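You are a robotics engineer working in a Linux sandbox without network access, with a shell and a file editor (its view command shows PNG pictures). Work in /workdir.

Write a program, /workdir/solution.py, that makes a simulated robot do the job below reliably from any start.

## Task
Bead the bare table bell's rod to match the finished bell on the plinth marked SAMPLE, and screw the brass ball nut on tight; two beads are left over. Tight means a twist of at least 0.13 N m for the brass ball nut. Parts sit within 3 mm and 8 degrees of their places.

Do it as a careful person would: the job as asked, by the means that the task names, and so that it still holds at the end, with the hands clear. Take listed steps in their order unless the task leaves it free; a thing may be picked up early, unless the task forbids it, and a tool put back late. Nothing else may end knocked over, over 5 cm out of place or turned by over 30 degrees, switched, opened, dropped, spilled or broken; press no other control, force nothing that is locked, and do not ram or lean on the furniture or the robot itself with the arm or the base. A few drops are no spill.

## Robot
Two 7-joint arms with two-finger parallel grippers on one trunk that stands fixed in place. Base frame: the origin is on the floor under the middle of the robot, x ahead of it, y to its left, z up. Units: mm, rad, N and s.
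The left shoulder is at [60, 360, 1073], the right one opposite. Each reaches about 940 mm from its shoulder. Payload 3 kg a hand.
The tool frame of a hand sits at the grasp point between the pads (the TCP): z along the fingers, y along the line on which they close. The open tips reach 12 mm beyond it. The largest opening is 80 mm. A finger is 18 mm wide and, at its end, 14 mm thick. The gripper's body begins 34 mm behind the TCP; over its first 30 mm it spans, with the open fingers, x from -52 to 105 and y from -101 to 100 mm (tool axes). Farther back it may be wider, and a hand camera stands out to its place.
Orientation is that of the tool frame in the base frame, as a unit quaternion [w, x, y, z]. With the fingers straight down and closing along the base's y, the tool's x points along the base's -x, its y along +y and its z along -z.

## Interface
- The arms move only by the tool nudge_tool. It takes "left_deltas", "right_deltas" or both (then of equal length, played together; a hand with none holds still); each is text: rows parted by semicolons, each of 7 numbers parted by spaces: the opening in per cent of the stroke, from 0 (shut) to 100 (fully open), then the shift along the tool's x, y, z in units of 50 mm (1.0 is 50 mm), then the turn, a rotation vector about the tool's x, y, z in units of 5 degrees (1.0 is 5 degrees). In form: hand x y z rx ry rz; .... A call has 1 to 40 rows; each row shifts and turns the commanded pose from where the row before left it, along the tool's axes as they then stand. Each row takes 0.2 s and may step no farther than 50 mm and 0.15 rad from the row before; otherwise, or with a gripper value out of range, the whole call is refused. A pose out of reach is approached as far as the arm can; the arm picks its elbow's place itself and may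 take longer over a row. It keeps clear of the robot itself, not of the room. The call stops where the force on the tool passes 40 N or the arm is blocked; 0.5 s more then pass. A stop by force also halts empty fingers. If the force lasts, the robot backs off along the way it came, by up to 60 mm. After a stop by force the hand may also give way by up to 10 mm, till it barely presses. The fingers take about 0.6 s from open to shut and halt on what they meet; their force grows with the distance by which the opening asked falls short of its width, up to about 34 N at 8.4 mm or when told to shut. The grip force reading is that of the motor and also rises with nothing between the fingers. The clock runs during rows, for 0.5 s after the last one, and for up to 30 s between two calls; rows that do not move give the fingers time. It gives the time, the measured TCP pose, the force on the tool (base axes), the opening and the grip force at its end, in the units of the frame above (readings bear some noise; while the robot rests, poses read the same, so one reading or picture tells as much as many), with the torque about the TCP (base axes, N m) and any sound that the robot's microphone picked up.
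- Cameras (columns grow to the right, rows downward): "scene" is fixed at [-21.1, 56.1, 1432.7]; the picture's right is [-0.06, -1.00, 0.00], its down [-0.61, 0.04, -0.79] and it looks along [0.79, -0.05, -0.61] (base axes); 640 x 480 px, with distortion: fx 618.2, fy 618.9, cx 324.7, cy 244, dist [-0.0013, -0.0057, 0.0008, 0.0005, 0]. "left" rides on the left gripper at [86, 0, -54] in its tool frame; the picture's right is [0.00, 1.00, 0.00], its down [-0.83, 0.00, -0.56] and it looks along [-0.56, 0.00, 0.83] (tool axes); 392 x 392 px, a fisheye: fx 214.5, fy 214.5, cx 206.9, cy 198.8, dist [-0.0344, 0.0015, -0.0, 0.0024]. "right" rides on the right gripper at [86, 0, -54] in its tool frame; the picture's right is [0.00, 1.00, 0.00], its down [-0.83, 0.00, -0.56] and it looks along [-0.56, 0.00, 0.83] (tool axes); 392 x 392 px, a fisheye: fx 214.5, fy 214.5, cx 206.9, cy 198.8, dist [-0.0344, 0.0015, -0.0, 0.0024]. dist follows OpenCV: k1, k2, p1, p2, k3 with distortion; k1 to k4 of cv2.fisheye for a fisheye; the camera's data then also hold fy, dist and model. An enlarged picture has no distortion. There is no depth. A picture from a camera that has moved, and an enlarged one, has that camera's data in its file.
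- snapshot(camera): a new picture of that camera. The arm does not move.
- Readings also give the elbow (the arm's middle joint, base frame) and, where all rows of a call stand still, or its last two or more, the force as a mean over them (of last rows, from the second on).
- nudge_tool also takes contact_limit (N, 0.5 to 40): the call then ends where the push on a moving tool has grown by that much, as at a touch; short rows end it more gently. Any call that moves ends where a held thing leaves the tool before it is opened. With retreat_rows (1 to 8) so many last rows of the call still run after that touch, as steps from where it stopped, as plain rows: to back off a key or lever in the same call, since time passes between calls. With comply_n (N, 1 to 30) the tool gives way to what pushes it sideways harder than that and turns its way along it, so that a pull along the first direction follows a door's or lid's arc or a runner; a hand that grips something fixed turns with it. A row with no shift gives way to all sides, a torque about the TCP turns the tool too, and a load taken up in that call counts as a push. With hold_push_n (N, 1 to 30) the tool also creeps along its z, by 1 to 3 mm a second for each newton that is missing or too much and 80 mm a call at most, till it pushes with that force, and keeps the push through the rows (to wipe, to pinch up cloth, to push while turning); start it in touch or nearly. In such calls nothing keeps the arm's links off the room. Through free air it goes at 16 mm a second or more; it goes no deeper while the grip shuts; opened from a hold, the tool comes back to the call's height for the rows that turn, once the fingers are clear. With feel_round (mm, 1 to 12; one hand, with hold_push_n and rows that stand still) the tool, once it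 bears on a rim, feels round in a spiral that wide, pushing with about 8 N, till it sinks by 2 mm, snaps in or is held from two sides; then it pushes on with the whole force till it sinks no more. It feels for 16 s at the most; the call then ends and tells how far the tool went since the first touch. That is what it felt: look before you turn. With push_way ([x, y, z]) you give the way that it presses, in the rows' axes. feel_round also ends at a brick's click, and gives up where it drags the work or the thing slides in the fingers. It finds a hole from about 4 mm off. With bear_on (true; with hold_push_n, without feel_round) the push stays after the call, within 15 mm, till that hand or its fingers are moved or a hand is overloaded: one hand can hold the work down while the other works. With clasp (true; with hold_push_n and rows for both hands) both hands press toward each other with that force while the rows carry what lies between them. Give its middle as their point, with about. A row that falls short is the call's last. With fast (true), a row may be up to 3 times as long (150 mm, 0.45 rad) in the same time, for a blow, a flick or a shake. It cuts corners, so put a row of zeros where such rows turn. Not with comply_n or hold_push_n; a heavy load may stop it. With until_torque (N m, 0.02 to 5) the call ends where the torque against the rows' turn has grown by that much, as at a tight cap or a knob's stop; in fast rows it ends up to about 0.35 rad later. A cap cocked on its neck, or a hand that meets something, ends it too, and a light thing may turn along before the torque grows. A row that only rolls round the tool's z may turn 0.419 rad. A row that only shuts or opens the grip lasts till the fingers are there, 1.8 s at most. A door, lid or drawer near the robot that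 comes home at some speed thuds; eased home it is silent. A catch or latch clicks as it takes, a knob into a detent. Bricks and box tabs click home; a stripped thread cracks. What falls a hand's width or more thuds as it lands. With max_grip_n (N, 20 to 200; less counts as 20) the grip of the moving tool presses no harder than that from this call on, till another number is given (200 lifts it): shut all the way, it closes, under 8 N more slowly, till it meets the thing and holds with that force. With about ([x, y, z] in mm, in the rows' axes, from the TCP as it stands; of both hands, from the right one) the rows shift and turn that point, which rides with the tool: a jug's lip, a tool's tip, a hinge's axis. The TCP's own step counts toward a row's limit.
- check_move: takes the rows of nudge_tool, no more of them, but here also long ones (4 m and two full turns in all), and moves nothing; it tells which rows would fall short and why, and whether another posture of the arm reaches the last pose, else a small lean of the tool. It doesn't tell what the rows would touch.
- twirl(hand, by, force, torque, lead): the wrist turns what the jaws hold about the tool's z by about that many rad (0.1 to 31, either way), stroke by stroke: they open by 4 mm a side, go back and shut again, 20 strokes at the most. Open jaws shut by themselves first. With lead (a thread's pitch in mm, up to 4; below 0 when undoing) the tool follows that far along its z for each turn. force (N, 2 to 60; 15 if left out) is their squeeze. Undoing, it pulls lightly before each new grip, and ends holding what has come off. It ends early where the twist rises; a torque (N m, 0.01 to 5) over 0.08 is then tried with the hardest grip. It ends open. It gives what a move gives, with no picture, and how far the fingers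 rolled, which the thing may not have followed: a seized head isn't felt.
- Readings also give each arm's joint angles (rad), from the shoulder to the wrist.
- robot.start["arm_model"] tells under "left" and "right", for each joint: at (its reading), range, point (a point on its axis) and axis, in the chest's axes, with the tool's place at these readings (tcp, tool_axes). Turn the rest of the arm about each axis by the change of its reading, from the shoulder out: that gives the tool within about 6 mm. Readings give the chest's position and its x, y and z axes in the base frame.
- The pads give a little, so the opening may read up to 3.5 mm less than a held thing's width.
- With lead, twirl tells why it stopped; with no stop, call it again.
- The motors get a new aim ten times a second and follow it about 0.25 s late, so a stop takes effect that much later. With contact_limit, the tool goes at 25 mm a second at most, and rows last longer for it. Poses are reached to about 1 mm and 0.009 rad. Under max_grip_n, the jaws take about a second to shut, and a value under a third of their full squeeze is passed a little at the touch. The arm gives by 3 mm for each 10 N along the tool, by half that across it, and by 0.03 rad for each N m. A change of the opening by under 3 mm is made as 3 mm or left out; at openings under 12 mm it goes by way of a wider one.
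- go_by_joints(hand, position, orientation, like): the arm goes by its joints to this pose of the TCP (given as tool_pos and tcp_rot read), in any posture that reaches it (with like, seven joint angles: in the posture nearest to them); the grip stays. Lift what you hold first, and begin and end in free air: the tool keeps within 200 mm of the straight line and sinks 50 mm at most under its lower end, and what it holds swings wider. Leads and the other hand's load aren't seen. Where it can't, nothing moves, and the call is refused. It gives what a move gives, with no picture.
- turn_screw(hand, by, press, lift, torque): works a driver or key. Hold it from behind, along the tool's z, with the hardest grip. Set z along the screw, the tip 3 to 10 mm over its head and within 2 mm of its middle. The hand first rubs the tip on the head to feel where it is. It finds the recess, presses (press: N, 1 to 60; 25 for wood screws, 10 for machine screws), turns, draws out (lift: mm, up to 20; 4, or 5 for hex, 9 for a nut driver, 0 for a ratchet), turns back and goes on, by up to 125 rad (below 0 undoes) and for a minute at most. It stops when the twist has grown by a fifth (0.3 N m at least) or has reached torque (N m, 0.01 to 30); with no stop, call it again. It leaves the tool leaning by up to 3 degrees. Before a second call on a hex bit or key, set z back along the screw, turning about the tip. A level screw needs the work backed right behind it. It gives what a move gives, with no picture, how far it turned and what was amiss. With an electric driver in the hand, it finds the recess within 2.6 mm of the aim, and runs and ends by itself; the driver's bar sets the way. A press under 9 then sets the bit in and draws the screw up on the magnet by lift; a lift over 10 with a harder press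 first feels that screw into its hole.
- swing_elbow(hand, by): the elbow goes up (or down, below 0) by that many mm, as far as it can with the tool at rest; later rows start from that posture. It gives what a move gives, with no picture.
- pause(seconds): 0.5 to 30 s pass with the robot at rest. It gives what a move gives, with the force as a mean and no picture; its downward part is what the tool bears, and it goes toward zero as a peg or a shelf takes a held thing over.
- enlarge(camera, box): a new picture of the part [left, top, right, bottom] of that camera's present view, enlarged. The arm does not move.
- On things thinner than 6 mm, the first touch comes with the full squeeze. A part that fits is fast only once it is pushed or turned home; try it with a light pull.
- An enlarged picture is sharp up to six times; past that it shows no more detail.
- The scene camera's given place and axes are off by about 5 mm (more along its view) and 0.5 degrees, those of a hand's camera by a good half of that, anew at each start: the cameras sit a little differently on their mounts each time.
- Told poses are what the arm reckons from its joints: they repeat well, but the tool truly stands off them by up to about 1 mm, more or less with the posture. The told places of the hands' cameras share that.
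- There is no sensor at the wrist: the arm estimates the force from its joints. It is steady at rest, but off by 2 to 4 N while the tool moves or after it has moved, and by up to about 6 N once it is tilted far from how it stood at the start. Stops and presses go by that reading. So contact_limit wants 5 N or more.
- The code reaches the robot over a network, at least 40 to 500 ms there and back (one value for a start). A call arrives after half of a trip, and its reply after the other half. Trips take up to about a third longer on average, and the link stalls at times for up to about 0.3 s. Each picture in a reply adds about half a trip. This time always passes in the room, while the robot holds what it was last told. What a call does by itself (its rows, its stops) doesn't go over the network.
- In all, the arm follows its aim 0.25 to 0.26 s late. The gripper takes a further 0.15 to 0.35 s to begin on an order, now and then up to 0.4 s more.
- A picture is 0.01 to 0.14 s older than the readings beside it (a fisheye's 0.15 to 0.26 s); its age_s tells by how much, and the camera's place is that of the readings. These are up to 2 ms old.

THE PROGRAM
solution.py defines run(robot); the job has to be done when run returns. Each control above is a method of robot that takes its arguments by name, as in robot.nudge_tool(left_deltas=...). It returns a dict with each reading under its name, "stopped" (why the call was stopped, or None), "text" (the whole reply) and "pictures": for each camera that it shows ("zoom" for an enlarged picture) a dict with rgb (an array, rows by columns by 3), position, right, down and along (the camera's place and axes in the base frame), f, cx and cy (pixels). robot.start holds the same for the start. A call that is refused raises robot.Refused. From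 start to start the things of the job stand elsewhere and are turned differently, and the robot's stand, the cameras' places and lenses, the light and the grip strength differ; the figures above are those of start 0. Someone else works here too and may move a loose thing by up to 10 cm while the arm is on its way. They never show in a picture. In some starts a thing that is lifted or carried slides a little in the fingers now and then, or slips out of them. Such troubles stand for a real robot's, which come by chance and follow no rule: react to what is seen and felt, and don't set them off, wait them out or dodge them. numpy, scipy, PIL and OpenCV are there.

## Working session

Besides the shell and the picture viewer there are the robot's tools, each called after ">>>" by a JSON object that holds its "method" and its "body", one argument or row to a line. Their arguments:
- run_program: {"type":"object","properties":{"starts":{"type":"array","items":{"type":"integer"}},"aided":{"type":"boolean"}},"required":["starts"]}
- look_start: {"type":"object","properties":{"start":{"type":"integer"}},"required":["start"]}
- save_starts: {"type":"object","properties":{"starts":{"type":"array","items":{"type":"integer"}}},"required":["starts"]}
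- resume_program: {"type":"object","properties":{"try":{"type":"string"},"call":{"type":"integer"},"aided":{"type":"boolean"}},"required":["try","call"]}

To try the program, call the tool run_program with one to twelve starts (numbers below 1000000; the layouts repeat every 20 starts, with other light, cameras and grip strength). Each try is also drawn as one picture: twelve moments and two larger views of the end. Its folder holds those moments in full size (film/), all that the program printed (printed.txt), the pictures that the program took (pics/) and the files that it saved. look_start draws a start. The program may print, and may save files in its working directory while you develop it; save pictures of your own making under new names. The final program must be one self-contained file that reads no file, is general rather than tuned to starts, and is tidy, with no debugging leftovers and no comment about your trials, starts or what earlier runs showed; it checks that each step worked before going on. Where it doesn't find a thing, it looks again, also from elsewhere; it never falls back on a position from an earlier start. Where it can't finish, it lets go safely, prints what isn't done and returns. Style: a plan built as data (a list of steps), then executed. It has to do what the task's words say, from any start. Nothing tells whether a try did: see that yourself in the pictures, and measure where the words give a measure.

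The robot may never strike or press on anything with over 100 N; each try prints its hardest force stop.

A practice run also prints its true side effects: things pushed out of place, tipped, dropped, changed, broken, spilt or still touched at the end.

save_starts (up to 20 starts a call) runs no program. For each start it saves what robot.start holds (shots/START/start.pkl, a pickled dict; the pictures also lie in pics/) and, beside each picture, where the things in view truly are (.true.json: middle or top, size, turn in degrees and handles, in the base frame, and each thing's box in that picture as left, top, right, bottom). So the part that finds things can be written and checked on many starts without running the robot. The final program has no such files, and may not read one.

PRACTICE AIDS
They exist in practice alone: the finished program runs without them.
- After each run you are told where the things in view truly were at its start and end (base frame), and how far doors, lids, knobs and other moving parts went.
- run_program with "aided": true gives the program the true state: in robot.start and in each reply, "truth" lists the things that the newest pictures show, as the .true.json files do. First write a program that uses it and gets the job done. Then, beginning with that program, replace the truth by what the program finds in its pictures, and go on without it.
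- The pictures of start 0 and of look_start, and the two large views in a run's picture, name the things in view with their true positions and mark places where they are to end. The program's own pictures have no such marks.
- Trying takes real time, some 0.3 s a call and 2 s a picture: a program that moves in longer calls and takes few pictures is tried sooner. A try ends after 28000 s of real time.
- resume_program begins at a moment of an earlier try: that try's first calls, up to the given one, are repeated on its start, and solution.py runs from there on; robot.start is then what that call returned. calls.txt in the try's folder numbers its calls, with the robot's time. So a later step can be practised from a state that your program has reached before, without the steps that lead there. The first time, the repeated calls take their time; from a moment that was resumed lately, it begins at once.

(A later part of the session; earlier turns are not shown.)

```bash
cd /workdir && cat src/c_parts.py src/d_scene.py
```

```text
# ---------------------------------------------------------------- the parts and how they lie

TABLE = 760.0
BOARD_TOP = TABLE + 8.0
UPRIGHT = 14.0  # a part that leans less than this is standing
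BORE, MOUTH, COUNTERSINK = 3.25, 3.9, 0.8  # a hole's radius inside and at the face, and the depth between


@dataclass(frozen=True, eq=False)
class Kind:
    """A turned part: its profile as (radius, height) about its middle, and the ends that have a hole."""
    name: str
    colour: str
    profile: tuple
    ends: tuple = (-1, 1)
    reversible: bool = True

    @cached_property
    def radius(self):
        return max(r for r, _ in self.profile)

    @cached_property
    def foot(self):
        return -self.profile[0][1]

    @cached_property
    def height(self):
        return self.profile[-1][1] + self.foot

    @cached_property
    def skin(self):
        return np.concatenate([circle(r, z, 36) for r, z in self.profile])

    def end(self, side):
        return self.profile[0 if side < 0 else -1][1]

    def depth(self, axis):
        """How far it reaches below its middle with its axis so."""
        return max(r * np.hypot(axis[0], axis[1]) - z * axis[2] for r, z in self.profile)


def circle(radius, z, count):
    turns = np.linspace(0, 2 * np.pi, count, endpoint=False)
    return np.column_stack([radius * np.cos(turns), radius * np.sin(turns), np.full(count, z)])


def ball(radius, low, high):
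    angles = np.linspace(np.arcsin(low / radius), np.arcsin(high / radius), 13)
    return tuple(zip(radius * np.cos(angles), radius * np.sin(angles)))


def barrel(radius, end_radius, height):
    half = np.sqrt(radius ** 2 - end_radius ** 2)
    return tuple((r, z * height / 2 / half) for r, z in ball(radius, -half, half))


FACETED = ((5.9, -10.0), (10.3, -3.6), (10.3, 3.6), (5.9, 10.0))
COLLAR = Kind("brass collar", "gold", ((11.0, -5.0), (11.0, 0.5), (10.2, 2.0), (8.0, 3.9), (4.5, 5.0)), reversible=False)
RED = Kind("red bead", "red", barrel(12.7, 5.5, 22.0))
WHITE = Kind("white disc", "white", barrel(10.5, 8.7, 10.0))
TEAL = Kind("teal bead", "teal", FACETED)
PURPLE = Kind("purple bead", "purple", FACETED)
YELLOW = Kind("yellow bead", "gold", barrel(9.3, 6.1, 15.0))
BLUE = Kind("blue bead", "blue", barrel(9.3, 6.1, 15.0))
NUT = Kind("ball nut", "gold", ball(11.0, -9.0, 11.0), ends=(-1,), reversible=False)
BEADS = (COLLAR, RED, WHITE, WHITE, TEAL, PURPLE, YELLOW, BLUE)
THREADED = len(BEADS) - 2
KINDS = (*dict.fromkeys(BEADS), NUT)


@dataclass
class Part:
    """A part as seen: where its middle is, where its axis points and how well that fits the pictures."""
    kind: Kind
    centre: np.ndarray
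    axis: np.ndarray = field(default_factory=UP.copy)
    edge: float = 0.0  # the share of its outline that lies on edges
    hole: float = 0.0  # above 0 where the views show the hole that they should, below 0 where it is missing

    @property
    def score(self):
        return self.edge + self.hole

    @property
    def bottom(self):
        return self.centre[2] - self.kind.depth(self.axis)

    def place(self, points):
        return self.centre + points @ basis(self.axis).T

    def breadth(self, direction):
        along = self.axis @ direction
        return round(sum(self.kind.depth([np.sqrt(max(1 - along ** 2, 0.0)), 0.0, side * along]) for side in (-1, 1)), 1)

    def outline(self, view, count=48):
        """Evenly spaced points on the outline that the view has of the part."""
        skin = self.place(self.kind.skin)
        uv = view.pixels(skin).astype(np.float32)
        hull = cv2.convexHull(uv, returnPoints=False)[:, 0]
        hull = np.append(hull, hull[0])
        run = np.append(0.0, np.cumsum(np.linalg.norm(np.diff(uv[hull], axis=0), axis=1)))
        marks = np.linspace(0, run[-1], count, endpoint=False)
        return np.column_stack([np.interp(marks, run, skin[hull, k]) for k in range(3)])

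    def open_end(self, view):
        """The rim of the hole that the view looks into and how much that counts, or None."""
        for side in self.kind.ends:
            facing = side * self.axis @ unit(view.place - self.centre - self.kind.end(side) * self.axis)
            if facing > 0.2:
                radius, sunk = (BORE, COUNTERSINK) if facing > 0.75 else (MOUTH, 0.0)
                return self.place(circle(radius, self.kind.end(side) - side * sunk, 16)), min(1.0, 1.6 * facing)
        return None


def outward(loop, view):
    """Normals of a closed curve, square to the line of sight."""
    normals = unit(np.cross(loop - view.place, np.roll(loop, -1, axis=0) - np.roll(loop, 1, axis=0)))
    return normals * np.sign(np.sum(normals * (loop - loop.mean(axis=0))))


def solve(blocks, spreads):
    """Robust least squares over blocks of (rows, values, weights); spreads keep each unknown near zero."""
    rows, values, weights = (np.concatenate(column) for column in zip(*blocks))
    trust = weights
    for scale in (0.8, 0.4, 0.25, 0.2):
        normal = rows.T @ (rows * trust[:, None]) / 0.5 ** 2 + np.diag(1.0 / np.square(spreads))
        answer = np.linalg.solve(normal, rows.T @ (trust * values) / 0.5 ** 2)
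        trust = weights / (1 + ((rows @ answer - values) / scale) ** 2)
    return answer


def refine(part, views, reaches, turning=True, spread=(5.0, 5.0, 5.0), hidden=None):
    """Move the part till its outline and its hole's rim lie on the views' edges; scores the result."""
    for reach in reaches:
        frame, blocks, curves = basis(part.axis), [], []
        for number, view in enumerate(views):
            for inner, (loop, weight) in enumerate(filter(None, [(part.outline(view), 1.0), part.open_end(view)])):
                normals = outward(loop, view)
                offsets, strength = view.edges(loop, normals, reach)
                seen = np.full(len(loop), True) if hidden is None else ~hidden(loop, view)
                rows = np.zeros((len(loop), 7 + 2 * len(views)))
                rows[:, :3] = normals
                rows[:, 3:5] = np.cross(loop - part.centre, normals) @ frame[:, :2]
                rows[:, 5 + inner] = 1.0
                rows[:, 7 + 2 * number:9 + 2 * number] = normals @ np.column_stack(view.across(part.centre))
                blocks.append((rows, offsets, weight * strength * seen / (1 + inner)))
                curves.append((inner, view, loop, weight, strength, seen))
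        slack = 0.3 if len(views) > 1 else 1e-3
        step = solve(blocks, [*spread, *[0.3 if turning else 1e-5] * 2, 0.05, 0.1, *[slack] * (2 * len(views))])
        part = Part(part.kind, part.centre + step[:3], Rotation.from_rotvec(frame[:, :2] @ step[3:5]).apply(part.axis))
    for (rows, offsets, _), (inner, view, loop, weight, strength, seen) in zip(blocks, curves):
        on_edges = (strength * bell_curve(rows @ step - offsets, 0.25))[seen].sum() / max(seen.sum(), 1)
        if inner:
            part.hole += weight * (0.3 * darkness(view, loop.mean(axis=0), frame) + 0.3 * on_edges - 0.2) / len(views)
        else:
            part.edge += on_edges / len(views)
    return part


def darkness(view, middle, frame):
    """How much darker than its surroundings a hole at that place is, from -1 to 1."""
    inside, around = (view.sample(view.tones, middle + circle(r, 0.0, 12) @ frame.T)[:, 0] for r in (1.9, 4.6))
    return float(np.clip(np.median(around - inside) / 0.2, -1, 1))


def spot_near(kind, views, guess, reach, rises=(0.0,)):
    """The likeliest middle of such a part near the guess, so much above or below it, and its score."""
    points = np.concatenate([grid(guess + rise * UP, reach, 1.2) for rise in rises])
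    scores = np.mean([view.spot(kind, points) * view.shows(points, 8) for view in views], axis=0)
    best = np.argmax(scores - 0.1 * np.linalg.norm(points - guess, axis=1) / reach)
    close = (scores > 0.9 * scores[best]) & (np.linalg.norm(points - points[best], axis=1) < 6)
    return (points[close].mean(axis=0) if close.any() else guess), float(scores[best])


def directions(count):
    """Unit vectors spread evenly from straight up to straight down."""
    z = np.linspace(1, -1, count)
    turns = 2.39996 * np.arange(count)
    return np.column_stack([np.sqrt(1 - z * z) * np.cos(turns), np.sqrt(1 - z * z) * np.sin(turns), z])


def hanging(part):
    """How far a part seems to hang over the table or the board, whichever is nearer."""
    return min((part.bottom - floor for floor in (TABLE, BOARD_TOP)), key=abs)


def credit(part):
    """A part's score, less for one that hangs in the air and more for one that stands."""
    return part.score - 0.1 * ramp(abs(hanging(part)), 2.5, 6.0) + 0.06 * (between(part.axis, UP) < 1.0)


def steadied(part):
    """A part that seems to rest on the table or the board does so exactly, and one that nearly stands does stand."""
    if between(part.axis, UP) < UPRIGHT / 2:
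        part = replace(part, axis=UP.copy())
    return replace(part, centre=part.centre - hanging(part) * UP) if abs(hanging(part)) < 3.5 else part


def fit(kind, views, centre):
    """The pose of such a part near centre that suits the views best."""
    axes = directions(80)[:44 if kind.reversible else None]
    seeds = sorted((refine(Part(kind, centre, axis), views, (2.0, 1.2)) for axis in axes), key=credit)[-5:]
    standing = refine(Part(kind, centre), views, (2.0, 1.5, 1.0, 0.8, 0.8), turning=False)
    part = max(standing, *(refine(seed, views, (1.5, 1.0, 0.8, 0.8)) for seed in seeds), key=credit)
    if kind.reversible and part.axis[2] < 0:
        part.axis = -part.axis
    return part


# ---------------------------------------------------------------- where the hands' cameras really sit

def pad_edges(view, side):
    """Two edges of an open finger's black pad, each as points and its direction, in the base frame."""
    run = np.linspace(0.0, 1.0, 10)[:, None]
    lines = (([9.0, 49.0, -4.0], [0.0, 0.0, 11.0]), ([-7.0, 47.0, -7.0], [14.0, 0.0, 0.0]))
    return [(view.tool_pos + (np.multiply(first, [1, side, 1]) + run * way) @ view.tool_rot.T, view.tool_rot @ way)
            for first, way in lines]


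def camera_shift(views):
    """The camera's shift from its told place, found by the open fingers' pads; views are one for each finger."""
    edges = []
    for side, view in zip((-1, 1), views):
        for points, way in pad_edges(view, side):
            normals = unit(np.cross(points - view.place, way))
            edges.append((view, points, normals * np.sign(side * normals[0] @ view.tool_rot[:, 1])))
    steps = np.arange(-10.0, 10.1, 0.8)
    shifts = np.stack(np.meshgrid(steps, steps, steps), axis=-1).reshape(-1, 1, 3)
    contrast = [np.median(view.sample(view.tones, points + 0.9 * normals - shifts)[..., 0]
                          - view.sample(view.tones, points - 0.9 * normals - shifts)[..., 0], axis=1)
                for view, points, normals in edges]
    fits = np.minimum(contrast, 0.2).sum(axis=0)
    shift = shifts[np.argmax(fits - 1e-3 * np.linalg.norm(shifts[:, 0], axis=1)), 0]
    for reach in (1.5, 0.6, 0.4):
        blocks = [(normals, *view.edges(points - shift, normals, reach)) for view, points, normals in edges]
        shift = shift - solve(blocks, [5.0] * 3)
    if min(np.median(block[2]) for block in blocks) < 0.5 or max(np.median(abs(block[1])) for block in blocks) > 0.2:
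        return None
    return views[0].told_axes.T @ shift


def camera_mount(views, bead, shift):
    """The camera's shift and turn, by views of a standing bead from all round, or None; the pads have fixed the shift."""
    pads = CAMERA_AXES.T @ ([2.0, 0.0, -3.0] - CAMERA_PLACE)
    parts = [refine(Part(bead.kind, spot_near(bead.kind, [view], bead.centre, 18.0)[0]), [view], (2.0, 1.2, 0.8, 0.8), False)
             for view in views]
    seen = [view.pixels(part.centre) for view, part in zip(views, parts)]

    def mount(turn):
        return np.concatenate([shift - np.cross(turn, pads), turn])

    def misses(unknown):
        turn, centre = unknown[:3], at(unknown[3:], bead.centre[2])
        for view in views:
            view.remount(mount(turn))
        return np.concatenate([(view.pixels(centre) - uv) * np.linalg.norm(centre - view.place) / view.f
                               for view, uv in zip(views, seen)] + [20.0 * turn])

    best = least_squares(misses, [0.0, 0.0, 0.0, *bead.centre[:2]])
    if min(part.edge for part in parts) < 0.5 or min(part.hole for part in parts) < 0.1 or abs(best.fun).max() > 0.8:
        return None
    return mount(best.x[:3])


# ---------------------------------------------------------------- what stands on the table

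FIELD = (np.array([580.0, 0.0, 0.0]), 440.0)  # middle and half side of the square that is searched
BOARD_SIDE = 165.0
PLINTH_TOP = TABLE + 26.0
BELL = ((38.0, 0.0), (37.0, 3.0), (32.5, 10.0), (28.0, 17.0), (25.3, 28.0), (23.3, 42.0), (20.0, 49.0), (12.0, 54.0))
BELL_BODY = Kind("bell", "gold", BELL, ends=())
BELL_HEIGHT = 56.0
BEADED_BELL = BELL + tuple((13.0, z) for z in np.linspace(BELL_HEIGHT, 164.0, 13))
ROD_TIP = TABLE + 151.0


def covers(profile, foot, points, view, margin):
    """Whether the view shows a turned body that stands at foot where the points appear."""
    sight, offset = view.place - points, points - foot
    return np.any([np.linalg.norm(offset[..., :2] + sight[..., :2] / sight[..., 2:] * (z - offset[..., 2:]), axis=-1)
                   < radius + margin for radius, z in profile], axis=0)


def coloured(views, colour, points):
    """Those of the points at which some view has that colour."""
    found = [view.shows(points) & (view.sample(cv2.blur(view.colours[colour], (11, 11)), points) > 0.3) for view in views]
    return points[np.any(found, axis=0)]


def peaks(points, scores, least, spacing):
    """The best points with their scores, best first, no two nearer than spacing."""
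    found = []
    while len(points) and scores.max() >= least:
        best = np.argmax(scores)
        found.append((points[best], float(scores[best])))
        others = np.linalg.norm((points - points[best])[:, :2], axis=1) > spacing
        points, scores = points[others], scores[others]
    return found


def bell_scores(views, feet):
    """How well a bell on each of these places suits the views that show it."""
    inside = feet[:, None] + np.concatenate([circle(34.0, 2.0, 16), circle(19.0, 42.0, 8)])
    around = feet[:, None] + np.concatenate([circle(42.0, 0.0, 24), circle(28.0, 42.0, 12)])
    total, count = np.zeros((2, len(feet)))
    for view in views:
        gold, shown = view.colours["gold"], view.shows(inside).all(axis=1)
        beside = ~covers(BELL, feet[:, None], around, view, 2.0)
        total += shown * (view.sample(gold, inside).mean(axis=1) - (view.sample(gold, around) * beside).sum(axis=1)
                          / beside.sum(axis=1))
        count += shown
    return total / np.maximum(count, 1)


def bell_foot(views, guess):
    """Where a bell near the guess stands, by its outline."""
    views = [view for view in views if view.shows(guess, 20)]
    return refine(Part(BELL_BODY, guess), views, (6.0, 4.0, 2.5, 1.5), False, (5.0, 5.0, 0.02)).centre if views else guess


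def bell_peaks(views, middle, reach):
    """Places near the middle, and at its height, where a bell may stand, with their scores."""
    feet = coloured(views, "gold", grid(middle + 25.0 * UP, reach, 4.0)) - 25.0 * UP
    return [(bell_foot(views, foot), score) for foot, score in peaks(feet, bell_scores(views, feet), 0.35, 60.0)]


def find_bells(views):
    """The feet of the bell on the table and of the one on the plinth, or None."""
    low, high = (bell_peaks(views, at(FIELD[0], z), FIELD[1]) for z in (TABLE, PLINTH_TOP))
    pairs = [(a[1] + b[1], a[0], b[0]) for a in low for b in high if apart(a[0], b[0]) > 75.0]
    return max(pairs, key=lambda pair: pair[0])[1:] if pairs else None


def find_board(views):
    """The felt board's corners, or None."""
    cells = grid(at(FIELD[0], BOARD_TOP), FIELD[1], 1.5)
    cells = cells.reshape(2 * (round(np.sqrt(len(cells))),) + (3,))
    shown = [view.shows(cells) for view in views]
    felt = sum(view.sample(view.colours["felt"], cells) * seen for view, seen in zip(views, shown))
    mask = (felt > 0.45 * np.maximum(sum(shown), 1)).astype(np.uint8)
    count, labels, sizes, _ = cv2.connectedComponentsWithStats(cv2.morphologyEx(mask, cv2.MORPH_OPEN, np.ones((5, 5))))
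    if count < 2:
        return None
    largest = labels == 1 + np.argmax(sizes[1:, cv2.CC_STAT_AREA])
    middle, sides, turn = cv2.minAreaRect(cells[largest][:, :2].astype(np.float32))
    return cv2.boxPoints((middle, (BOARD_SIDE, BOARD_SIDE), turn)) if abs(np.subtract(sides, 158.0)).max() < 12.0 else None


@dataclass(eq=False)
class Sighting:
    """A place where a part of one of these kinds seems to lie."""
    kinds: list
    place: np.ndarray
    score: float = 1.0


def sight_parts(views, bells):
    """Whatever looks like a loose part in the views, likeliest first."""
    sightings = []
    for colour in dict.fromkeys(kind.colour for kind in KINDS):
        kinds = [kind for kind in KINDS if kind.colour == colour]
        points = np.concatenate([coloured(views, colour, grid(at(FIELD[0], z), FIELD[1], 2.5))
                                 for z in TABLE + np.array([6.0, 11.0, 16.0, 22.0])])
        shown = np.array([view.shows(points, 12) & ~np.any([covers(BEADED_BELL, foot, points, view, 2.0) for foot in bells],
                                                           axis=0) for view in views])
        scores = np.max([sum(view.spot(kind, points) * seen for view, seen in zip(views, shown)) for kind in kinds], axis=0)
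        found = peaks(points, scores / (shown.sum(axis=0) + 0.5), 0.22, 17.0)
        sightings += [Sighting(kinds, place, score) for place, score in found[:2 + 2 * len(kinds)]]
    return sorted(sightings, key=lambda sighting: -sighting.score)


def find_rod(views, guess, bare):
    """The rod's tip, by the outline of so much of its length, or None."""
    rod = Part(Kind("rod", "white", ((2.45, -bare), (2.45, -1.0), (1.5, 0.0)), ends=()), at(guess, ROD_TIP))

    def covered(points, _):
        return points[:, 2] < ROD_TIP - bare + 0.5

    shifts, scores = np.concatenate([grid(rise * UP, 6.0, 0.3) for rise in np.linspace(-2.5, 1.5, 9)]), 0.0
    for view in views:
        loop = rod.outline(view)
        normals = outward(loop, view)[~covered(loop, view)]
        points = loop[~covered(loop, view)] + shifts[:, None]
        steps = np.linalg.norm(view.sample(view.tones, points + 0.3 * normals)
                               - view.sample(view.tones, points - 0.3 * normals), axis=-1)
        scores = scores + (steps / (steps + 0.1)).mean(axis=1)
    rod.centre = rod.centre + shifts[np.argmax(scores)]
    rod = refine(rod, views, (0.6, 0.5), turning=False, spread=(1.0, 1.0, 1.0), hidden=covered)
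    return rod.centre if rod.edge > 0.45 else None


def stacked(kinds, foot):
    """Such parts as they sit on the rod of a bell, from the bottom up."""
    bases = accumulate((kind.height for kind in kinds), initial=foot[2] + BELL_HEIGHT)
    return [Part(kind, at(foot, base + kind.foot)) for kind, base in zip(kinds, bases)]


def lower_limb(kind, z, view, foot):
    """The height on the rod in front of which the view has the lowest rim of a part whose middle is at z."""
    slope = (view.place[2] - z) / apart(view.place, foot)
    return z + min(height - slope * radius for radius, height in kind.profile)


def band(view, foot, colour, low, high):
    """How far the view has the colour in front of the rod between two heights."""
    points = lattice((0, 0), (-3.5, 3.5), (low, max(high, low + 1.0)), 1.0)
    points = at(foot, 0.0) + points[:, 1:2] * heading(bearing(view.place - foot) + 90.0) + points[:, 2:] * UP
    return float(view.sample(view.colours[colour], points).mean())


def read_beads(views, foot):
    """The likeliest order of the beads under a finished bell's nut, and how well its least likely bead shows."""
    @cache
    def showing(kind, base, upper):
        spans = [(lower_limb(kind, base + kind.foot, view, foot),
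                  lower_limb(upper, base + kind.height + upper.foot, view, foot)) for view in views]
        return np.mean([band(view, foot, kind.colour, *span) for view, span in zip(views, spans)])

    def showings(order):
        bases = accumulate((kind.height for kind in order), initial=foot[2] + BELL_HEIGHT)
        return list(map(showing, order, bases, (*order[1:], NUT)))

    best = max(dict.fromkeys(permutations(BEADS, THREADED)), key=lambda order: sum(showings(order)))
    return best, min(showings(best))


# ---------------------------------------------------------------- keeping the hands clear

CLUTTER = 24  # the height that counts for the unknown things near the parts
BODY = np.concatenate([lattice((-30, 30), (-101, 101), (-100, -34), 16.0),  # palm
                       lattice((-52, -27), (-15, 15), (-88, -46), 10.0),  # box under the palm
                       lattice((30, 95), (-13, 13), (-73, -48), 13.0),  # camera
                       lattice((95, 112), (-13, 13), (-90, -60), 13.0),
                       *(circle(50.0, z, 18) for z in range(-110, -250, -20))])  # wrist


@cache
def fingers(shut, opened):
    """Points of the fingers and of the space that they sweep between two openings."""
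    tip = lattice((-9, 9), (shut / 2, opened / 2 + 14), (-6, FINGER_TIP), 4.5)
    link = lattice((-10, 10), (opened / 2 + 2, opened / 2 + 14), (-34, -6), 7.0)
    link[:, 1] += 0.7 * (-6 - link[:, 2])
    return np.concatenate([points * [1, side, 1] for points in (tip, link) for side in (-1, 1)])


def bare_pixels(view, bells, ignored):
    """1 where the view shows table, felt or one of the ignored parts, 0 where it shows a bell, and -1 elsewhere."""
    def wipe(image, points):
        if view.shows(points).any():
            cv2.fillConvexPoly(image, cv2.convexHull(np.round(np.clip(view.pixels(points), -1e4, 1e4)).astype(np.int32)), 0)

    other = (view.colours["wood"] + view.colours["felt"] < 0.5).astype(np.uint8)
    for part in ignored:
        unhidden = view.sample(view.colours[part.kind.colour], part.place(0.9 * part.kind.skin)) > 0.3
        wipe(other, part.place(part.kind.skin[unhidden]))
    speck = cv2.getStructuringElement(cv2.MORPH_ELLIPSE, (2 * round(2.0 * view.f / (view.place[2] - TABLE)) + 1,) * 2)
    bare = 1.0 - 2.0 * cv2.morphologyEx(other, cv2.MORPH_OPEN, speck).astype(np.float32)
    for foot, rims in product(bells, pairwise(BEADED_BELL)):
        wipe(bare, foot + np.concatenate([circle(radius + 3.0, z, 24) for radius, z in rims]))
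    return bare


class Ground:
    """A map of heights round a place: table, board, bells and whatever else the views cannot see past."""
    CELLS = 401

    def __init__(self, middle, reach, board, bells, views=(), ignored=()):
        self.pitch, self.corner = 2 * reach / (self.CELLS - 1), middle[:2] - reach
        self.tops = (at(bells[0], ROD_TIP), bells[1] + BEADED_BELL[-1][1] * UP)
        cells = grid(at(middle, 0.0), reach, self.pitch).reshape(self.CELLS, self.CELLS, 3)
        self.floor = np.full(cells.shape[:2], TABLE)
        cv2.fillConvexPoly(self.floor, np.round(16 * (board - self.corner)[:, ::-1] / self.pitch).astype(np.int32),
                           BOARD_TOP, shift=4)
        self.heights = self.floor.copy()
        images = [bare_pixels(view, bells, ignored) for view in views]
        for rise in range(4, CLUTTER + 1, 4) if views else ():
            points = cells + (self.floor + rise)[..., None] * UP
            bare = np.array([view.sample(image, points) * view.shows(points) for view, image in zip(views, images)])
            self.heights = np.where((bare.min(axis=0) < 0) & (bare.max(axis=0) <= 0), self.floor + rise + 1, self.heights)
        for foot in bells:
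            distance = np.linalg.norm((cells - foot)[..., :2], axis=-1)
            for (radius, _), (_, z) in pairwise(BEADED_BELL):
                self.heights = np.maximum(self.heights, (distance <= radius) * (foot[2] + z))
        self.levels = np.unique(self.heights)
        gaps = [cv2.distanceTransform((self.heights < level).astype(np.uint8), cv2.DIST_L2, 5) for level in self.levels]
        self.gaps = np.array([*gaps, np.full(cells.shape[:2], reach)]) * self.pitch

    def cell(self, points):
        return tuple(np.clip(np.round((points[..., :2] - self.corner) / self.pitch), 0, self.CELLS - 1).astype(int).T)

    def gap(self, points):
        """The least distance sideways from the points to what stands as high as they; below 0 where they touch it."""
        gaps = self.gaps[np.searchsorted(self.levels, points[:, 2] - 1.0, "right"), *self.cell(points)]
        return float(gaps.min() - 10.0 * np.mean(gaps == 0))

    def room(self, pose, points=BODY):
        """The gap round these points of a hand in that pose."""
        return self.gap(pose.pos + points @ attitude(pose.yaw, pose.tilt).T)

    def allows(self, hand, pose):
        """Whether the arm is long enough for that pose, and its wrist and its hand's body are clear in it."""
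        balls = hand.wrist(pose)
        gap = min(np.linalg.norm(np.maximum(balls - top + 13.0 * UP, [-np.inf, -np.inf, 0.0]), axis=1).min() for top in self.tops)
        return hand.stretch(pose) < ARM_LENGTH and min(gap - 13.0 - WRIST_RADIUS, self.room(pose)) > 4.0
```

```bash
cd /workdir && cat src/e_poses.py
```

```text
# ---------------------------------------------------------------- choosing poses

TILTS = (-20, 45)
SIGHT_LINE = np.outer(np.arange(12.0, 45.0, 4.0), unit(CAMERA_PLACE))
Grasp = namedtuple("Grasp", "merit hand pose opening")


def yaws(hand, place, pitch):
    return hand.middle_yaw(place) + np.arange(-150.0, 151.0, pitch)


def comfort(gap):
    """What a gap round the fingers is worth."""
    return np.interp(gap, [-3.0, 0.0, 1.0, 3.0, 6.0], [-40.0, -14.0, 2.0, 8.0, 10.0])


def approaches(hand, part):
    """Yaws and tilts to take a part in, with their costs. Fingers that close square to its axis can stand it up."""
    lean = between(part.axis, UP)
    extra = 0.0 if lean < UPRIGHT else 12.0 + 0.15 * lean
    ways = [(yaw, 0.0, extra) for yaw in yaws(hand, part.centre, 7.5)]
    ways += [(yaw, tilt, extra + 12.0 + 0.1 * abs(tilt)) for yaw in yaws(hand, part.centre, 15.0) for tilt in (-20, -15, 15, 30)]
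    for side, tilt in product((1, -1), range(TILTS[0], TILTS[1] + 1, 5)) if lean >= UPRIGHT else ():
        if (yaw := hand.wrist_yaw(part.centre, bearing(side * part.axis))) is not None:
            upright = tilt - side * lean
            ways.append((yaw, tilt, 0.15 * abs(upright - np.clip(upright, *TILTS)) + 0.02 * np.hypot(tilt, upright)))
    detour = 0.0 if hand.side == "right" else 8.0 if lean < UPRIGHT else 1.0
    return [(yaw, tilt, cost + detour + 2.0 * hand.strain(Pose(part.centre, yaw))) for yaw, tilt, cost in ways]


def grasps(hand, part, ground):
    """The best grasp for each approach to the part that has room."""
    def grasp(yaw, tilt, cost, depth, aside, gap):
        rot = attitude(yaw, tilt)
        pos = part.centre - rot @ [aside, 0.0, depth]
        lift = max(part.bottom + 1.5 - pos[2] - (fingers(0.0, 0.0) @ rot[2]).min(), 0.0) / -rot[2, 2]
        pose, depth, width = Pose(pos - lift * rot[:, 2], yaw, tilt), depth + lift, part.breadth(rot[:, 1])
        cost += 0.3 * depth + 6.0 * max(depth - 8.5, 0.0) + 0.24 * aside ** 2 + 0.002 * abs(yaw - hand.yaw)
        cost += sum(6.0 * bell_curve(np.linalg.norm([*(pose.pos - other.pos), wrap(2 * (yaw - other.yaw)) / 15,
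                                                    (tilt - other.tilt) / 5]), 2.0) for other in hand.blocked)
        cost += 8.0 * (ground.room(Pose(part.centre, yaw, tilt), SIGHT_LINE) <= 0.0)
        merit = comfort(ground.room(pose, fingers(width, width + 2 * gap))) + 0.3 * gap - cost
        return Grasp(merit, hand, pose, width + 2 * gap)

    choices = list(product((3.0, 4.5, 6.0, 7.5, 8.5), (0.0, -2.5, 2.5, -5.0, 5.0), (5.0, 3.0)))
    found = [max((grasp(*way, *choice) for choice in choices), key=lambda option: option.merit)
             for way in approaches(hand, part) if ground.allows(hand, Pose(part.centre + 8.5 * UP, *way[:2]))]
    return [option._replace(merit=option.merit + min(ground.room(option.pose), 30.0) / 8)
            for option in found if ground.allows(hand, option.pose)]


def settings(hand, ground, board):
    """Poses that stand the held part on a free spot of the board, best first."""
    held = hand.held
    tilt = float(np.clip(np.degrees(np.arctan2(held.axis[0], -held.axis[2])), *TILTS))
    lowest = max(held.kind.depth(attitude(0.0, tilt) @ held.axis) - (attitude(0.0, tilt) @ held.centre)[2] + 0.5,
                 1.5 - (fingers(0.0, 0.0) @ attitude(0.0, tilt)[2]).min())
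    found = []
    for spot in grid(at(board.mean(axis=0), BOARD_TOP), 90.0, 10.0):
        free = min(ground.gap(spot[None] + 2.0 * UP), cv2.pointPolygonTest(board, spot[:2].tolist(), True) + 10.0, 45.0)
        if free > 25.0 and apart(spot, SHOULDER) < EASY_REACH - 10.0:
            for yaw in yaws(hand, spot, 30.0)[1:-1]:
                pose = Pose(at(spot - attitude(yaw, tilt) @ held.centre, BOARD_TOP + lowest), yaw, tilt)
                room = min(ground.room(pose) / 2, ground.room(pose, fingers(hand.width, hand.width + 12.0)), 15.0)
                if room > 3.0 and ground.allows(hand, pose):
                    found.append((free + room - 0.02 * abs(yaw - hand.yaw) - 0.02 * hand.span(spot), pose))
    return [pose for _, pose in sorted(found, key=lambda pair: -pair[0])]


def free_arc(ground, place, turns):
    """The longest run of these yaws through which a hand can turn at that place."""
    free = [ground.room(Pose(place, yaw)) > 3.0 for yaw in turns]
    runs = [[yaw for yaw, _ in run] for clear, run in groupby(zip(turns, free), key=lambda pair: pair[1]) if clear]
    if not runs or len(arc := max(runs, key=len)) < 4:
        raise Trouble("there is no room to turn the nut")
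    return arc[0], arc[-1]


def side_grips(ground, foot):
    """Ways for the left hand to hold the bell from the side, best first: the poses from on high to the grip."""
    found = []
    for way in np.arange(-150.0, 31.0, 5.0):
        grip, before = (Pose(foot + 51.0 * UP - back * heading(way), way + 180.0, 77.0) for back in (4.0, 25.0))
        room = min(*(ground.room(pose, points) for pose in (grip, before) for points in (BODY, fingers(STROKE, STROKE))), 12.0)
        for yaw in (grip.yaw, grip.yaw - 360.0):
            poses = [pose._replace(yaw=yaw) for pose in (at_height(before, LOOKOUT + 40.0), before, grip)]
            found.append((room - 0.03 * abs(way + 90.0), poses))
    return [poses for _, poses in sorted(found, key=lambda pair: -pair[0])]


def first_in_reach(options, reached, what):
    """The first of the options that a hand reaches."""
    for option in filter(reached, options[:80]):
        return option
    raise Trouble(f"there is no way to {what}")
```

```bash
cd /workdir && cat src/f_job.py
```

```text
# ---------------------------------------------------------------- the job

SURVEYS = (((370, -170, 0), (370, 170, 0), (570, 170, 0), (570, -170, 0)),  # x, y and yaw of the right hand
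           ((450, -200, 60), (450, 80, 70), (640, 120, 190), (720, -150, 170)))
SURVEY_HEIGHT = 1050.0
SURVEY_TILES = ([47, 92, 207, 252], [207, 92, 367, 252])
HOVER = ROD_TIP + 33.0
TOUCH = 8.0
THREAD_PITCH = 0.8
NUT_OPENING = 30.5
NUT_MOUTH = 3.5  # the rod goes so far into the nut before the thread takes
NUT_DEPTH = 4.5  # of the nut's middle below the TCP
TIGHT = 0.15  # a little more than is asked for


def to_tool(part, view):
    return replace(part, centre=view.tool_rot.T @ (part.centre - view.tool_pos), axis=view.tool_rot.T @ part.axis)


def from_tool(part, view):
    return replace(part, centre=view.tool_pos + view.tool_rot @ part.centre, axis=view.tool_rot @ part.axis)


def in_fingers(held, view, spread):
    """The held part as the view shows it between the pads, in the tool's frame; it has turned only if it plainly has."""
    def behind_pads(points, _):
        return abs((points - view.tool_pos) @ view.tool_rot[:, 1]) > 0.75 * held.kind.radius

    def best(turning):
        starts = (Part(held.kind, held.centre + [0.0, 0.0, slide], held.axis) for slide in (0.0, -3.0, 3.0))
        return max((refine(from_tool(start, view), [view], (2.0, 1.2, 0.8, 0.6), turning, spread, behind_pads)
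                    for start in list(starts)[:3 if spread[2] > 1 else 1]), key=lambda part: part.score)

    seen, turned = best(False), best(True)
    if turned.score > seen.score + 0.15 and between(turned.axis, seen.axis) > UPRIGHT:
        seen = turned
    if seen.edge < 0.3:
        raise Trouble(f"the {held.kind.name} does not show in the fingers")
    return to_tool(seen, view)


class Job:
    """What is known of the table, and the steps of the work."""

    def __init__(self, robot):
        self.link = Link(robot)
        self.left, self.right = Hand(self.link, "left"), Hand(self.link, "right")
        self.bell = self.sample = self.board = None
        self.overview, self.sightings, self.surveys = [], [], 0
        self.order = ()
        self.offered = 0  # how many parts have been brought to the rod
        self.nut_height = None
        self.way_out = None  # for the left hand, while it is at the bell

    # ---- looking

    def place_camera(self, side):
        """Find where a hand's camera sits by its own pads, and park the hand."""
        hand = getattr(self, side)
        shift = camera_shift([hand.picture(hand.pos + hand.rot @ [9.0, 47.0 * way, -3.0], 12.0) for way in (-1, 1)])
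        hand.travel(hand.parked._replace(yaw=0.0 if shift is not None else hand.yaw + 20.0))
        if shift is None:
            raise Trouble(f"the {side} camera does not show the pads")
        hand.mount[:3] = shift

    def aim_camera(self, hand):
        """Find how a hand's camera is turned, by a bead that plainly stands either on the board or beside it."""
        for kind, sighting in product((BLUE, PURPLE, WHITE, TEAL, RED), self.sightings):
            inside = cv2.pointPolygonTest(self.board, sighting.place[:2].tolist(), True)
            if kind not in sighting.kinds or abs(inside) < 8.0 or sighting.score < 0.4 or hand.span(sighting.place) > EASY_REACH:
                continue
            bead = Part(kind, at(sighting.place, (BOARD_TOP if inside > 0 else TABLE) + kind.foot))
            views = self.views_from(hand, self.round_poses(hand, bead.centre), bead.centre, 30.0)
            if (mount := camera_mount(views, bead, hand.mount[:3])) is not None:
                hand.mount, hand.aimed = mount, True
                return
        self.survey()
        raise Trouble(f"the {hand.side} camera could not be aimed")

    def views_from(self, hand, poses, point, radius):
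        views = []
        for pose in poses:
            self.use(hand).travel(pose)
            views.append(hand.picture(point, radius))
        return views

    def round_poses(self, hand, place):
        """Three poses from which the camera sees the place from three sides."""
        turns = np.array([-110.0, 0.0, 110.0]) * np.sign(hand.middle_yaw(place) - hand.yaw + 1e-3)
        above = at(hand.shoulder + (place - hand.shoulder) * min(1.0, (EASY_REACH - 15.0) / hand.span(place)), LOOKOUT)
        return [Pose(above, hand.middle_yaw(place) + turn) for turn in turns]

    def survey(self):
        """Look over the whole table, each time from other places, for the bells, the board and the loose parts."""
        hand = self.use(self.right)
        self.overview = []
        for x, y, yaw in SURVEYS[self.surveys % len(SURVEYS)]:
            hand.travel(Pose(np.array([x, y, SURVEY_HEIGHT]), yaw))
            self.overview += [hand.enlarge(box) for box in SURVEY_TILES]
        self.surveys += 1
        self.read_overview()

    def read_overview(self):
        for view in self.overview:
            view.remount(self.right.mount)
        bells = find_bells(self.overview)
        self.watch_board(self.overview)
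        if bells is None or self.board is None:
            raise Trouble("the two bells and the board are not all in sight")
        if self.bell is None or apart(bells[0], self.bell) > 4.0:
            self.bell = bells[0]
        self.sample = bells[1]
        self.sightings = sight_parts(self.overview, bells)

    def learn_table(self):
        self.survey()
        self.aim_camera(self.right)
        self.read_overview()

    def watch_board(self, views):
        if (board := find_board(views)) is not None:
            self.board = board

    def watch_bell(self, views):
        """Follow the bare bell if the views show it elsewhere; tells whether they show it at all."""
        feet = [foot for foot, score in bell_peaks(views, self.bell, 130.0) if score > 0.6 and apart(foot, self.sample) > 70.0]
        if feet and apart(feet[0], self.bell) > 4.0:
            self.bell = feet[0]
        return bool(feet)

    def find_bell(self):
        """Look for the bare bell round its last place, and then all over the table."""
        for pose in self.round_poses(self.right, self.bell):
            self.right.travel(pose)
            if self.watch_bell([self.right.picture(self.bell, 140.0)]):
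                return
        self.survey()

    def ground(self, middle, views=(), ignored=(), reach=200.0):
        return Ground(middle, reach, self.board, (self.bell, self.sample), views, ignored)

    def read_bell(self, foot):
        """The beads on a finished bell from the bottom up, by views from three sides."""
        toward = bearing(foot - self.right.shoulder) + 25.0 * (self.surveys % 2)
        poses = [Pose(at(foot, LOOKOUT + 20.0) - 90.0 * heading(yaw), yaw) for yaw in toward + np.array([-50.0, 0.0, 50.0])]
        views = self.views_from(self.right, poses, foot + 75.0 * UP, 95.0)
        order, showing = read_beads(views, bell_foot(views, foot))
        if showing < 0.15:
            self.survey()
            raise Trouble("the beads do not show plainly")
        return order

    def read_sample(self):
        self.order = self.read_bell(self.sample)
        print("The sample has, from the bottom:", ", ".join(kind.name for kind in self.order))

    def look_at(self, sighting):
        """A close look from three sides: the part that lies at the place, or None, and wide views."""
        far = self.right.span(sighting.place) > max(EASY_REACH + 10.0, self.left.span(sighting.place))
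        hand = self.use(self.left if far else self.right)
        if not hand.aimed:
            self.aim_camera(hand)
        close, wide = [], []
        for pose in self.round_poses(hand, sighting.place):
            hand.travel(pose)
            close.append(hand.picture(sighting.place, 36.0))
            wide.append(hand.picture(sighting.place, 130.0))
        self.watch_bell(wide)
        parts = []
        for kind in sighting.kinds:
            centre, score = spot_near(kind, close, at(sighting.place, TABLE + kind.foot), 18.0, np.arange(0.0, 25.0, 3.0))
            parts += [fit(kind, close, centre)] if score > 0.25 else []
        part = max(parts, key=credit, default=None)
        return (part if part and part.score > 0.45 else None), wide

    def find(self, kind):
        """A loose part of that kind and the ground round it."""
        for again in range(3):
            if again:
                self.survey()
            for sighting in [s for s in self.sightings if kind in s.kinds]:
                if min(hand.span(sighting.place) for hand in (self.left, self.right)) > EASY_REACH + 120.0:
                    continue
                part, views = self.look_at(sighting)
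                self.sightings.remove(sighting)
                if part and part.kind is kind:
                    return steadied(part), self.ground(part.centre, views, [part])
                if part:
                    self.sightings.insert(0, Sighting([part.kind], part.centre))
        raise Trouble(f"no {kind.name} is in sight")

    # ---- handling the parts

    def use(self, hand):
        """Park the other hand."""
        other = self.left if hand is self.right else self.right
        if apart(other.pos, other.parked.pos) > 20.0 and self.way_out is None:
            other.travel(other.parked)
        return hand

    def pick(self, part, ground):
        """Take the part and lift it; returns the hand that has it."""
        name = part.kind.name
        options = sorted(grasps(self.right, part, ground) + grasps(self.left, part, ground), key=lambda option: -option.merit)
        grasp = first_in_reach(options, lambda option: option.hand.reaches_down(option.pose), f"take the {name}")
        hand = self.use(grasp.hand)
        hand.opening = grasp.opening
        hand.travel(at_height(grasp.pose, LOOKOUT))
        for lift, step in ((28.0, 5.0), (0.0, 3.0)):
            if hand.move(at_height(grasp.pose, grasp.pose.pos[2] + lift), touch=TOUCH, step=step):
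                hand.blocked.append(grasp.pose)
                self.sightings.insert(0, Sighting([part.kind], part.centre))
                raise Trouble(f"something is in the way to the {name}")
            if not lift:
                hand.settle(grasp.pose)
            view = hand.picture(part.centre, 18.0)
            seen = refine(part, [view], (2.5, 2.0, 1.2, 0.8), turning=False, spread=(3.0, 3.0, 0.02))
            if seen.edge < 0.35 or apart(seen.centre, part.centre) > 3.5:
                raise Trouble(f"the {name} is no longer where it was")
        seen = refine(part, [view], (2.0, 1.2, 0.8), turning=False, spread=(0.02, 0.02, 3.0))
        hand.grip(0.0)
        across = heading(grasp.pose.yaw + 90.0)
        if not -5.0 - 12.0 * abs(part.axis @ across) < hand.width - part.breadth(across) < 1.5:
            raise Trouble(f"the fingers did not close on the {name}")
        hand.taken, hand.held = grasp.pose, to_tool(seen, view)
        view = hand.picture(part.centre, 18.0)
        hand.held = in_fingers(to_tool(seen, view), view, (3.0, 3.0, 0.02))
        hand.rise()
        return hand

    def put(self, hand, pose):
        """Lower the held part to the pose, or till it touches, and leave it there."""
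        hand.travel(at_height(pose, LOOKOUT))
        hand.go(at_height(pose, pose.pos[2] + 12.0), touch=TOUCH, step=5.0)
        hand.move(pose, touch=TOUCH, step=1.5)
        place, kind = hand.pos + hand.rot @ hand.held.centre, hand.held.kind
        self.let_go(hand)
        self.sightings.insert(0, Sighting([kind], place))
        hand.rise()

    def let_go(self, hand):
        hand.held = None
        hand.grip(hand.width + 11.0)

    def stand_up(self, hand):
        """Set the held part down upright where the right hand can take it."""
        middle = at(self.board.mean(axis=0), BOARD_TOP)
        views = self.views_from(hand, self.round_poses(hand, middle), middle, 130.0)
        self.watch_bell(views)
        self.watch_board(views)
        options = settings(hand, self.ground(middle, views, reach=280.0), self.board)
        self.put(hand, first_in_reach(options, hand.reaches_down, "set the part down"))

    def fetch(self, kind):
        """Get a part of that kind into the right hand, standing straight."""
        for _ in range(6):
            part, ground = self.find(kind)
            if apart(part.centre, self.bell) < 56.0:
                self.slide_bell(part, ground)
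                continue
            hand = self.pick(part, ground)
            if hand is self.right and between(part.axis, UP) < UPRIGHT and between(hand.held.axis, -UP) < UPRIGHT:
                return
            self.stand_up(hand)
        raise Trouble(f"the {kind.name} will not stand up")

    # ---- the rod

    def sight_rod(self, bare, choose_yaw):
        """Hover over the rod: its tip, the yaw to work in, and the last view."""
        hand = self.right
        for _ in range(3):
            yaw = choose_yaw(self.ground(self.bell))
            turns = np.array([120.0, 60.0, 0.0]) * np.sign(hand.middle_yaw(self.bell) - yaw + 1e-3)
            hand.travel(Pose(at(self.bell, LOOKOUT), yaw + turns[0]))
            views = []
            for turn in turns:
                hand.go(Pose(at(self.bell, HOVER), yaw + turn))
                views.append(hand.picture(at(self.bell, ROD_TIP + 10.0), 32.0))
            if (tip := find_rod(views, self.bell, min(bare, 20.0))) is not None:
                self.bell = at(tip, TABLE)
                return tip, yaw, views[-1]
            self.find_bell()
        raise Trouble("the rod is not in sight")

    def offer(self, count, choose_yaw):
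        """Bring the held part's hole over the rod's tip and a little way on; returns how far."""
        hand = self.right
        bare = ROD_TIP - TABLE - BELL_HEIGHT - sum(kind.height for kind in self.order[:count - 1]) - 1.5
        tip, yaw, view = self.sight_rod(bare, choose_yaw)
        held = hand.held = in_fingers(hand.held, view, (0.02, 0.02, 3.0))
        if between(held.axis, -UP) > UPRIGHT:
            raise Trouble(f"the {held.kind.name} has turned in the fingers")
        self.offered = count
        for aside in (0.0, 1.5, -1.5, 3.0, -3.0):
            meeting = tip - attitude(yaw) @ (held.centre + held.kind.end(-1) * held.axis + [aside, 0.0, 0.0])
            hand.go(Pose(meeting + 3.0 * UP, yaw), step=8.0)
            hand.settle(Pose(meeting + 3.0 * UP, yaw))
            hand.move(Pose(meeting - 6.0 * UP, yaw), touch=6.0, step=1.2)
            if (depth := meeting[2] - hand.pos[2]) > 1.8:
                return depth
            hand.go(at_height(hand.pose, meeting[2] + 3.0))
        raise Trouble(f"the {held.kind.name} does not go on the rod")

    def thread(self, count):
        """Put the sample's bead of that number on the rod."""
        hand, bead = self.right, stacked(self.order[:count], self.bell)[-1]
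        if self.offered == count and self.on_rod(bead):
            return
        self.fetch(bead.kind)
        lowest = max(ROD_TIP - 26.0, bead.bottom + FINGER_TIP + 2.0, bead.centre[2] + hand.held.centre[2] + 1.5)
        self.offer(count, lambda ground: max(yaws(hand, self.bell, 10.0)[1:-1], key=lambda yaw: min(
            ground.room(Pose(at(self.bell, lowest), yaw)), 20.0) - 0.01 * abs(yaw - hand.middle_yaw(self.bell))))
        hand.move(at_height(hand.pose, lowest), touch=TOUCH, step=3.0)
        if bell_scores([hand.picture(self.bell + 25.0 * UP, 55.0)], self.bell[None])[0] < 0.5:
            raise Trouble("the bell is no longer under the bead")
        self.let_go(hand)
        if not self.on_rod(bead):
            raise Trouble(f"the {bead.kind.name} does not show on the rod")

    def on_rod(self, part):
        """The part as it shows on the rod at about its height, or None."""
        hand = self.right
        for again in range(2):
            if again:
                self.find_bell()
            part = replace(part, centre=at(self.bell, part.centre[2]))
            poses = [Pose(at(self.bell, LOOKOUT), yaw) for yaw in hand.middle_yaw(self.bell) + np.array([-60.0, 60.0])]
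            views = self.views_from(hand, poses[::1 - 2 * again], part.centre, 26.0)
            seen = refine(part, views, (3.0, 2.0, 1.2, 0.8), turning=False, spread=(3.0, 3.0, 3.0))
            colour = np.mean([view.ring(part.kind.colour, seen.centre[None], 0.6 * part.kind.radius) for view in views])
            if seen.edge > 0.4 and colour > 0.25 and abs(seen.centre[2] - part.centre[2]) < 4.0:
                self.bell = at(seen.centre, TABLE)
                return seen
        return None

    # ---- the nut

    def nut_seat(self):
        return stacked((*self.order, NUT), self.bell)[-1].centre

    def nut_arc(self, ground):
        return free_arc(ground, self.nut_seat() + (NUT_DEPTH - 4.0) * UP, yaws(self.right, self.bell, 5.0))

    def nut_on_rod(self):
        return self.on_rod(Part(NUT, at(self.bell, self.nut_height)))

    def reach_for_nut(self, yaw):
        """Bring the open fingers round the nut, from above if they are not there."""
        hand, pose = self.right, Pose(at(self.bell, self.nut_height + NUT_DEPTH), yaw)
        hand.opening = NUT_OPENING
        if hand.pos[2] > HOVER:
            hand.travel(at_height(pose, LOOKOUT))
            hand.go(pose, touch=TOUCH, step=4.0)
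        else:
            hand.go(pose)
        hand.settle(pose, 0.5)

    def screw(self, angle):
        """Press the gripped nut down, turn it and open the fingers."""
        hand, count = self.right, int(np.ceil(angle / 23.0))
        start = hand.yaw
        stopped = (hand.nudge([[0.0] * 6] * 4, hold_push_n=8.0)
                   or hand.nudge([[0.0] * 5 + [angle / count]] * count, -angle, hold_push_n=8.0))
        hand.held = None
        hand.grip(NUT_OPENING)
        self.nut_height = max(self.nut_height - THREAD_PITCH * (start - hand.yaw) / 360.0, self.nut_seat()[2])
        if stopped:
            raise Trouble(f"turning the nut was stopped: {stopped}")

    def start_nut(self):
        """Set the nut on the rod and give it its first turn."""
        if self.offered > THREADED and self.nut_on_rod():
            return
        self.fetch(NUT)
        self.nut_height = ROD_TIP + NUT.foot - NUT_MOUTH
        if self.offer(THREADED + 1, lambda ground: self.nut_arc(ground)[1]) > NUT_MOUTH + 2.0:
            raise Trouble("the rod is no longer under the nut")
        self.screw(self.right.yaw - self.nut_arc(self.ground(self.bell))[0])
        if not self.nut_on_rod():
            raise Trouble("the nut does not show on the rod")

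    def run_nut_down(self):
        """Turn the nut to just short of the beads; the push keeps the bell from turning along."""
        hand, (low, high) = self.right, self.nut_arc(self.ground(self.bell))
        while (angle := 360.0 * (self.nut_height - self.nut_seat()[2]) / THREAD_PITCH) > 20.0:
            self.reach_for_nut(high)
            hand.grip(0.0)
            if not -5.0 < hand.width - 2 * NUT.radius < 1.5:
                self.let_go(hand)
                self.nut_on_rod()
                raise Trouble("the fingers did not close on the nut")
            self.screw(min(angle, high - low))

    def hold_bell(self):
        """Grip the bell from the side with the left hand."""
        self.survey()
        hand = self.use(self.left)
        ground = self.ground(self.bell, self.overview, reach=325.0)
        high, before, grip = first_in_reach(side_grips(ground, self.bell), lambda poses: hand.reaches(*poses), "hold the bell")
        hand.opening = STROKE
        hand.go(high)
        self.way_out = (before, high)
        hand.go(before, touch=10.0, step=5.0)
        hand.go(grip, touch=TOUCH, step=3.0)
        hand.grip(0.0)
        if not 36.0 < hand.width < 50.0:
            raise Trouble("the fingers did not close on the bell")

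    def release_bell(self):
        if self.way_out is not None:
            before, high = self.way_out
            self.left.grip(STROKE)
            self.left.go(at_height(before, self.left.pos[2]), high, step=20.0)
            self.way_out = None
            self.left.travel(self.left.parked)

    def slide_bell(self, part, ground):
        """Slide the bell a little away from a part that lies against it."""
        ways = [heading(bearing(self.bell - part.centre) + turn) for turn in range(-45, 46, 15)]
        way = max(ways, key=lambda way: min(ground.gap(self.bell + [65.0 * way + 2.0 * UP]), 15.0)
                  - 0.1 * apart(self.bell + 25.0 * way, self.board.mean(axis=0)))
        self.hold_bell()
        self.sightings.insert(0, Sighting([part.kind], part.centre))
        start = self.left.pose
        self.left.move(start._replace(pos=start.pos + 25.0 * way), touch=TOUCH, step=2.5)
        shift = at(self.left.pos - start.pos, 0.0)
        self.bell, self.way_out = self.bell + shift, [pose._replace(pos=pose.pos + shift) for pose in self.way_out]
        self.release_bell()

    def twist(self, yaw, torque):
        """One stroke on the nut, round a yaw that clears the left hand; tells whether it met the torque."""
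        self.reach_for_nut(yaw + 28.0)
        reply = self.link.call("twirl", hand="right", by=1.0, force=60.0, torque=torque, lead=THREAD_PITCH)
        return "torque asked for" in (reply["stopped"] or "")

    def tighten(self):
        """Hold the bell and turn the nut till two strokes in a row meet the twist, then a little harder."""
        hand = self.right
        self.hold_bell()
        if not self.nut_on_rod():
            raise Trouble("the nut does not show on the rod")
        yaw = min(self.left.pose.yaw + 180.0 * np.arange(-3, 3), key=lambda yaw: abs(yaw - hand.middle_yaw(self.bell)))
        self.reach_for_nut(yaw)
        if not any(self.twist(yaw, TIGHT) and self.twist(yaw, TIGHT) for _ in range(40)):
            raise Trouble("the nut does not get tight")
        self.twist(yaw, 1.2 * TIGHT)
        self.reach_for_nut(yaw)
        hand.travel(hand.parked)
        self.release_bell()

    def compare(self):
        """See that the bell has the sample's beads, with the nut down on them."""
        nut = self.nut_on_rod()
        if not nut or nut.centre[2] > self.nut_seat()[2] + 2.0:
            raise Trouble("the nut does not show on the beads")
        if self.read_bell(self.bell) != self.order:
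            raise Trouble("the beads are not the sample's")

    # ---- after trouble, and at the end

    def clear_hands(self):
        """Put back what is held, let go of everything else and lift the hands."""
        for hand in (self.right, self.left):
            if hand.held and hand.width > 5.0:
                self.put(hand, hand.taken)
            elif hand.opening == 0.0 and not (hand is self.left and self.way_out):
                self.let_go(hand)
            if hand is self.right or self.way_out is None:
                hand.rise()
        self.release_bell()

    def park(self):
        self.clear_hands()
        for hand in (self.right, self.left):
            hand.travel(hand.parked)


Step = namedtuple("Step", "name action arguments tries")
PLAN = [Step("place the left camera", Job.place_camera, ("left",), 3),
        Step("place the right camera", Job.place_camera, ("right",), 3),
        Step("look over the table", Job.learn_table, (), 3),
        Step("read the sample", Job.read_sample, (), 3),
        *(Step(f"thread bead {count}", Job.thread, (count,), 6) for count in range(1, THREADED + 1)),
        Step("start the nut", Job.start_nut, (), 6),
        Step("run the nut down", Job.run_nut_down, (), 3),
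        Step("tighten the nut", Job.tighten, (), 4),
        Step("compare the bell with the sample", Job.compare, (), 2)]


def carry_out(job, step, errors):
    """Try a step till it works; tells whether it did."""
    for again in range(step.tries):
        try:
            if again:
                job.clear_hands()
            step.action(job, *step.arguments)
            return True
        except errors as trouble:
            print(f"{step.name}: {trouble}")
    return False


def run(robot):
    job, errors = Job(robot), (Trouble, robot.Refused)
    undone = list(dropwhile(lambda step: carry_out(job, step, errors), PLAN))
    carry_out(job, Step("take the hands away", Job.park, (), 3), errors)
    print("Not done: " + "; ".join(step.name for step in undone) if undone else "The bell is beaded and its nut is tight.")
```

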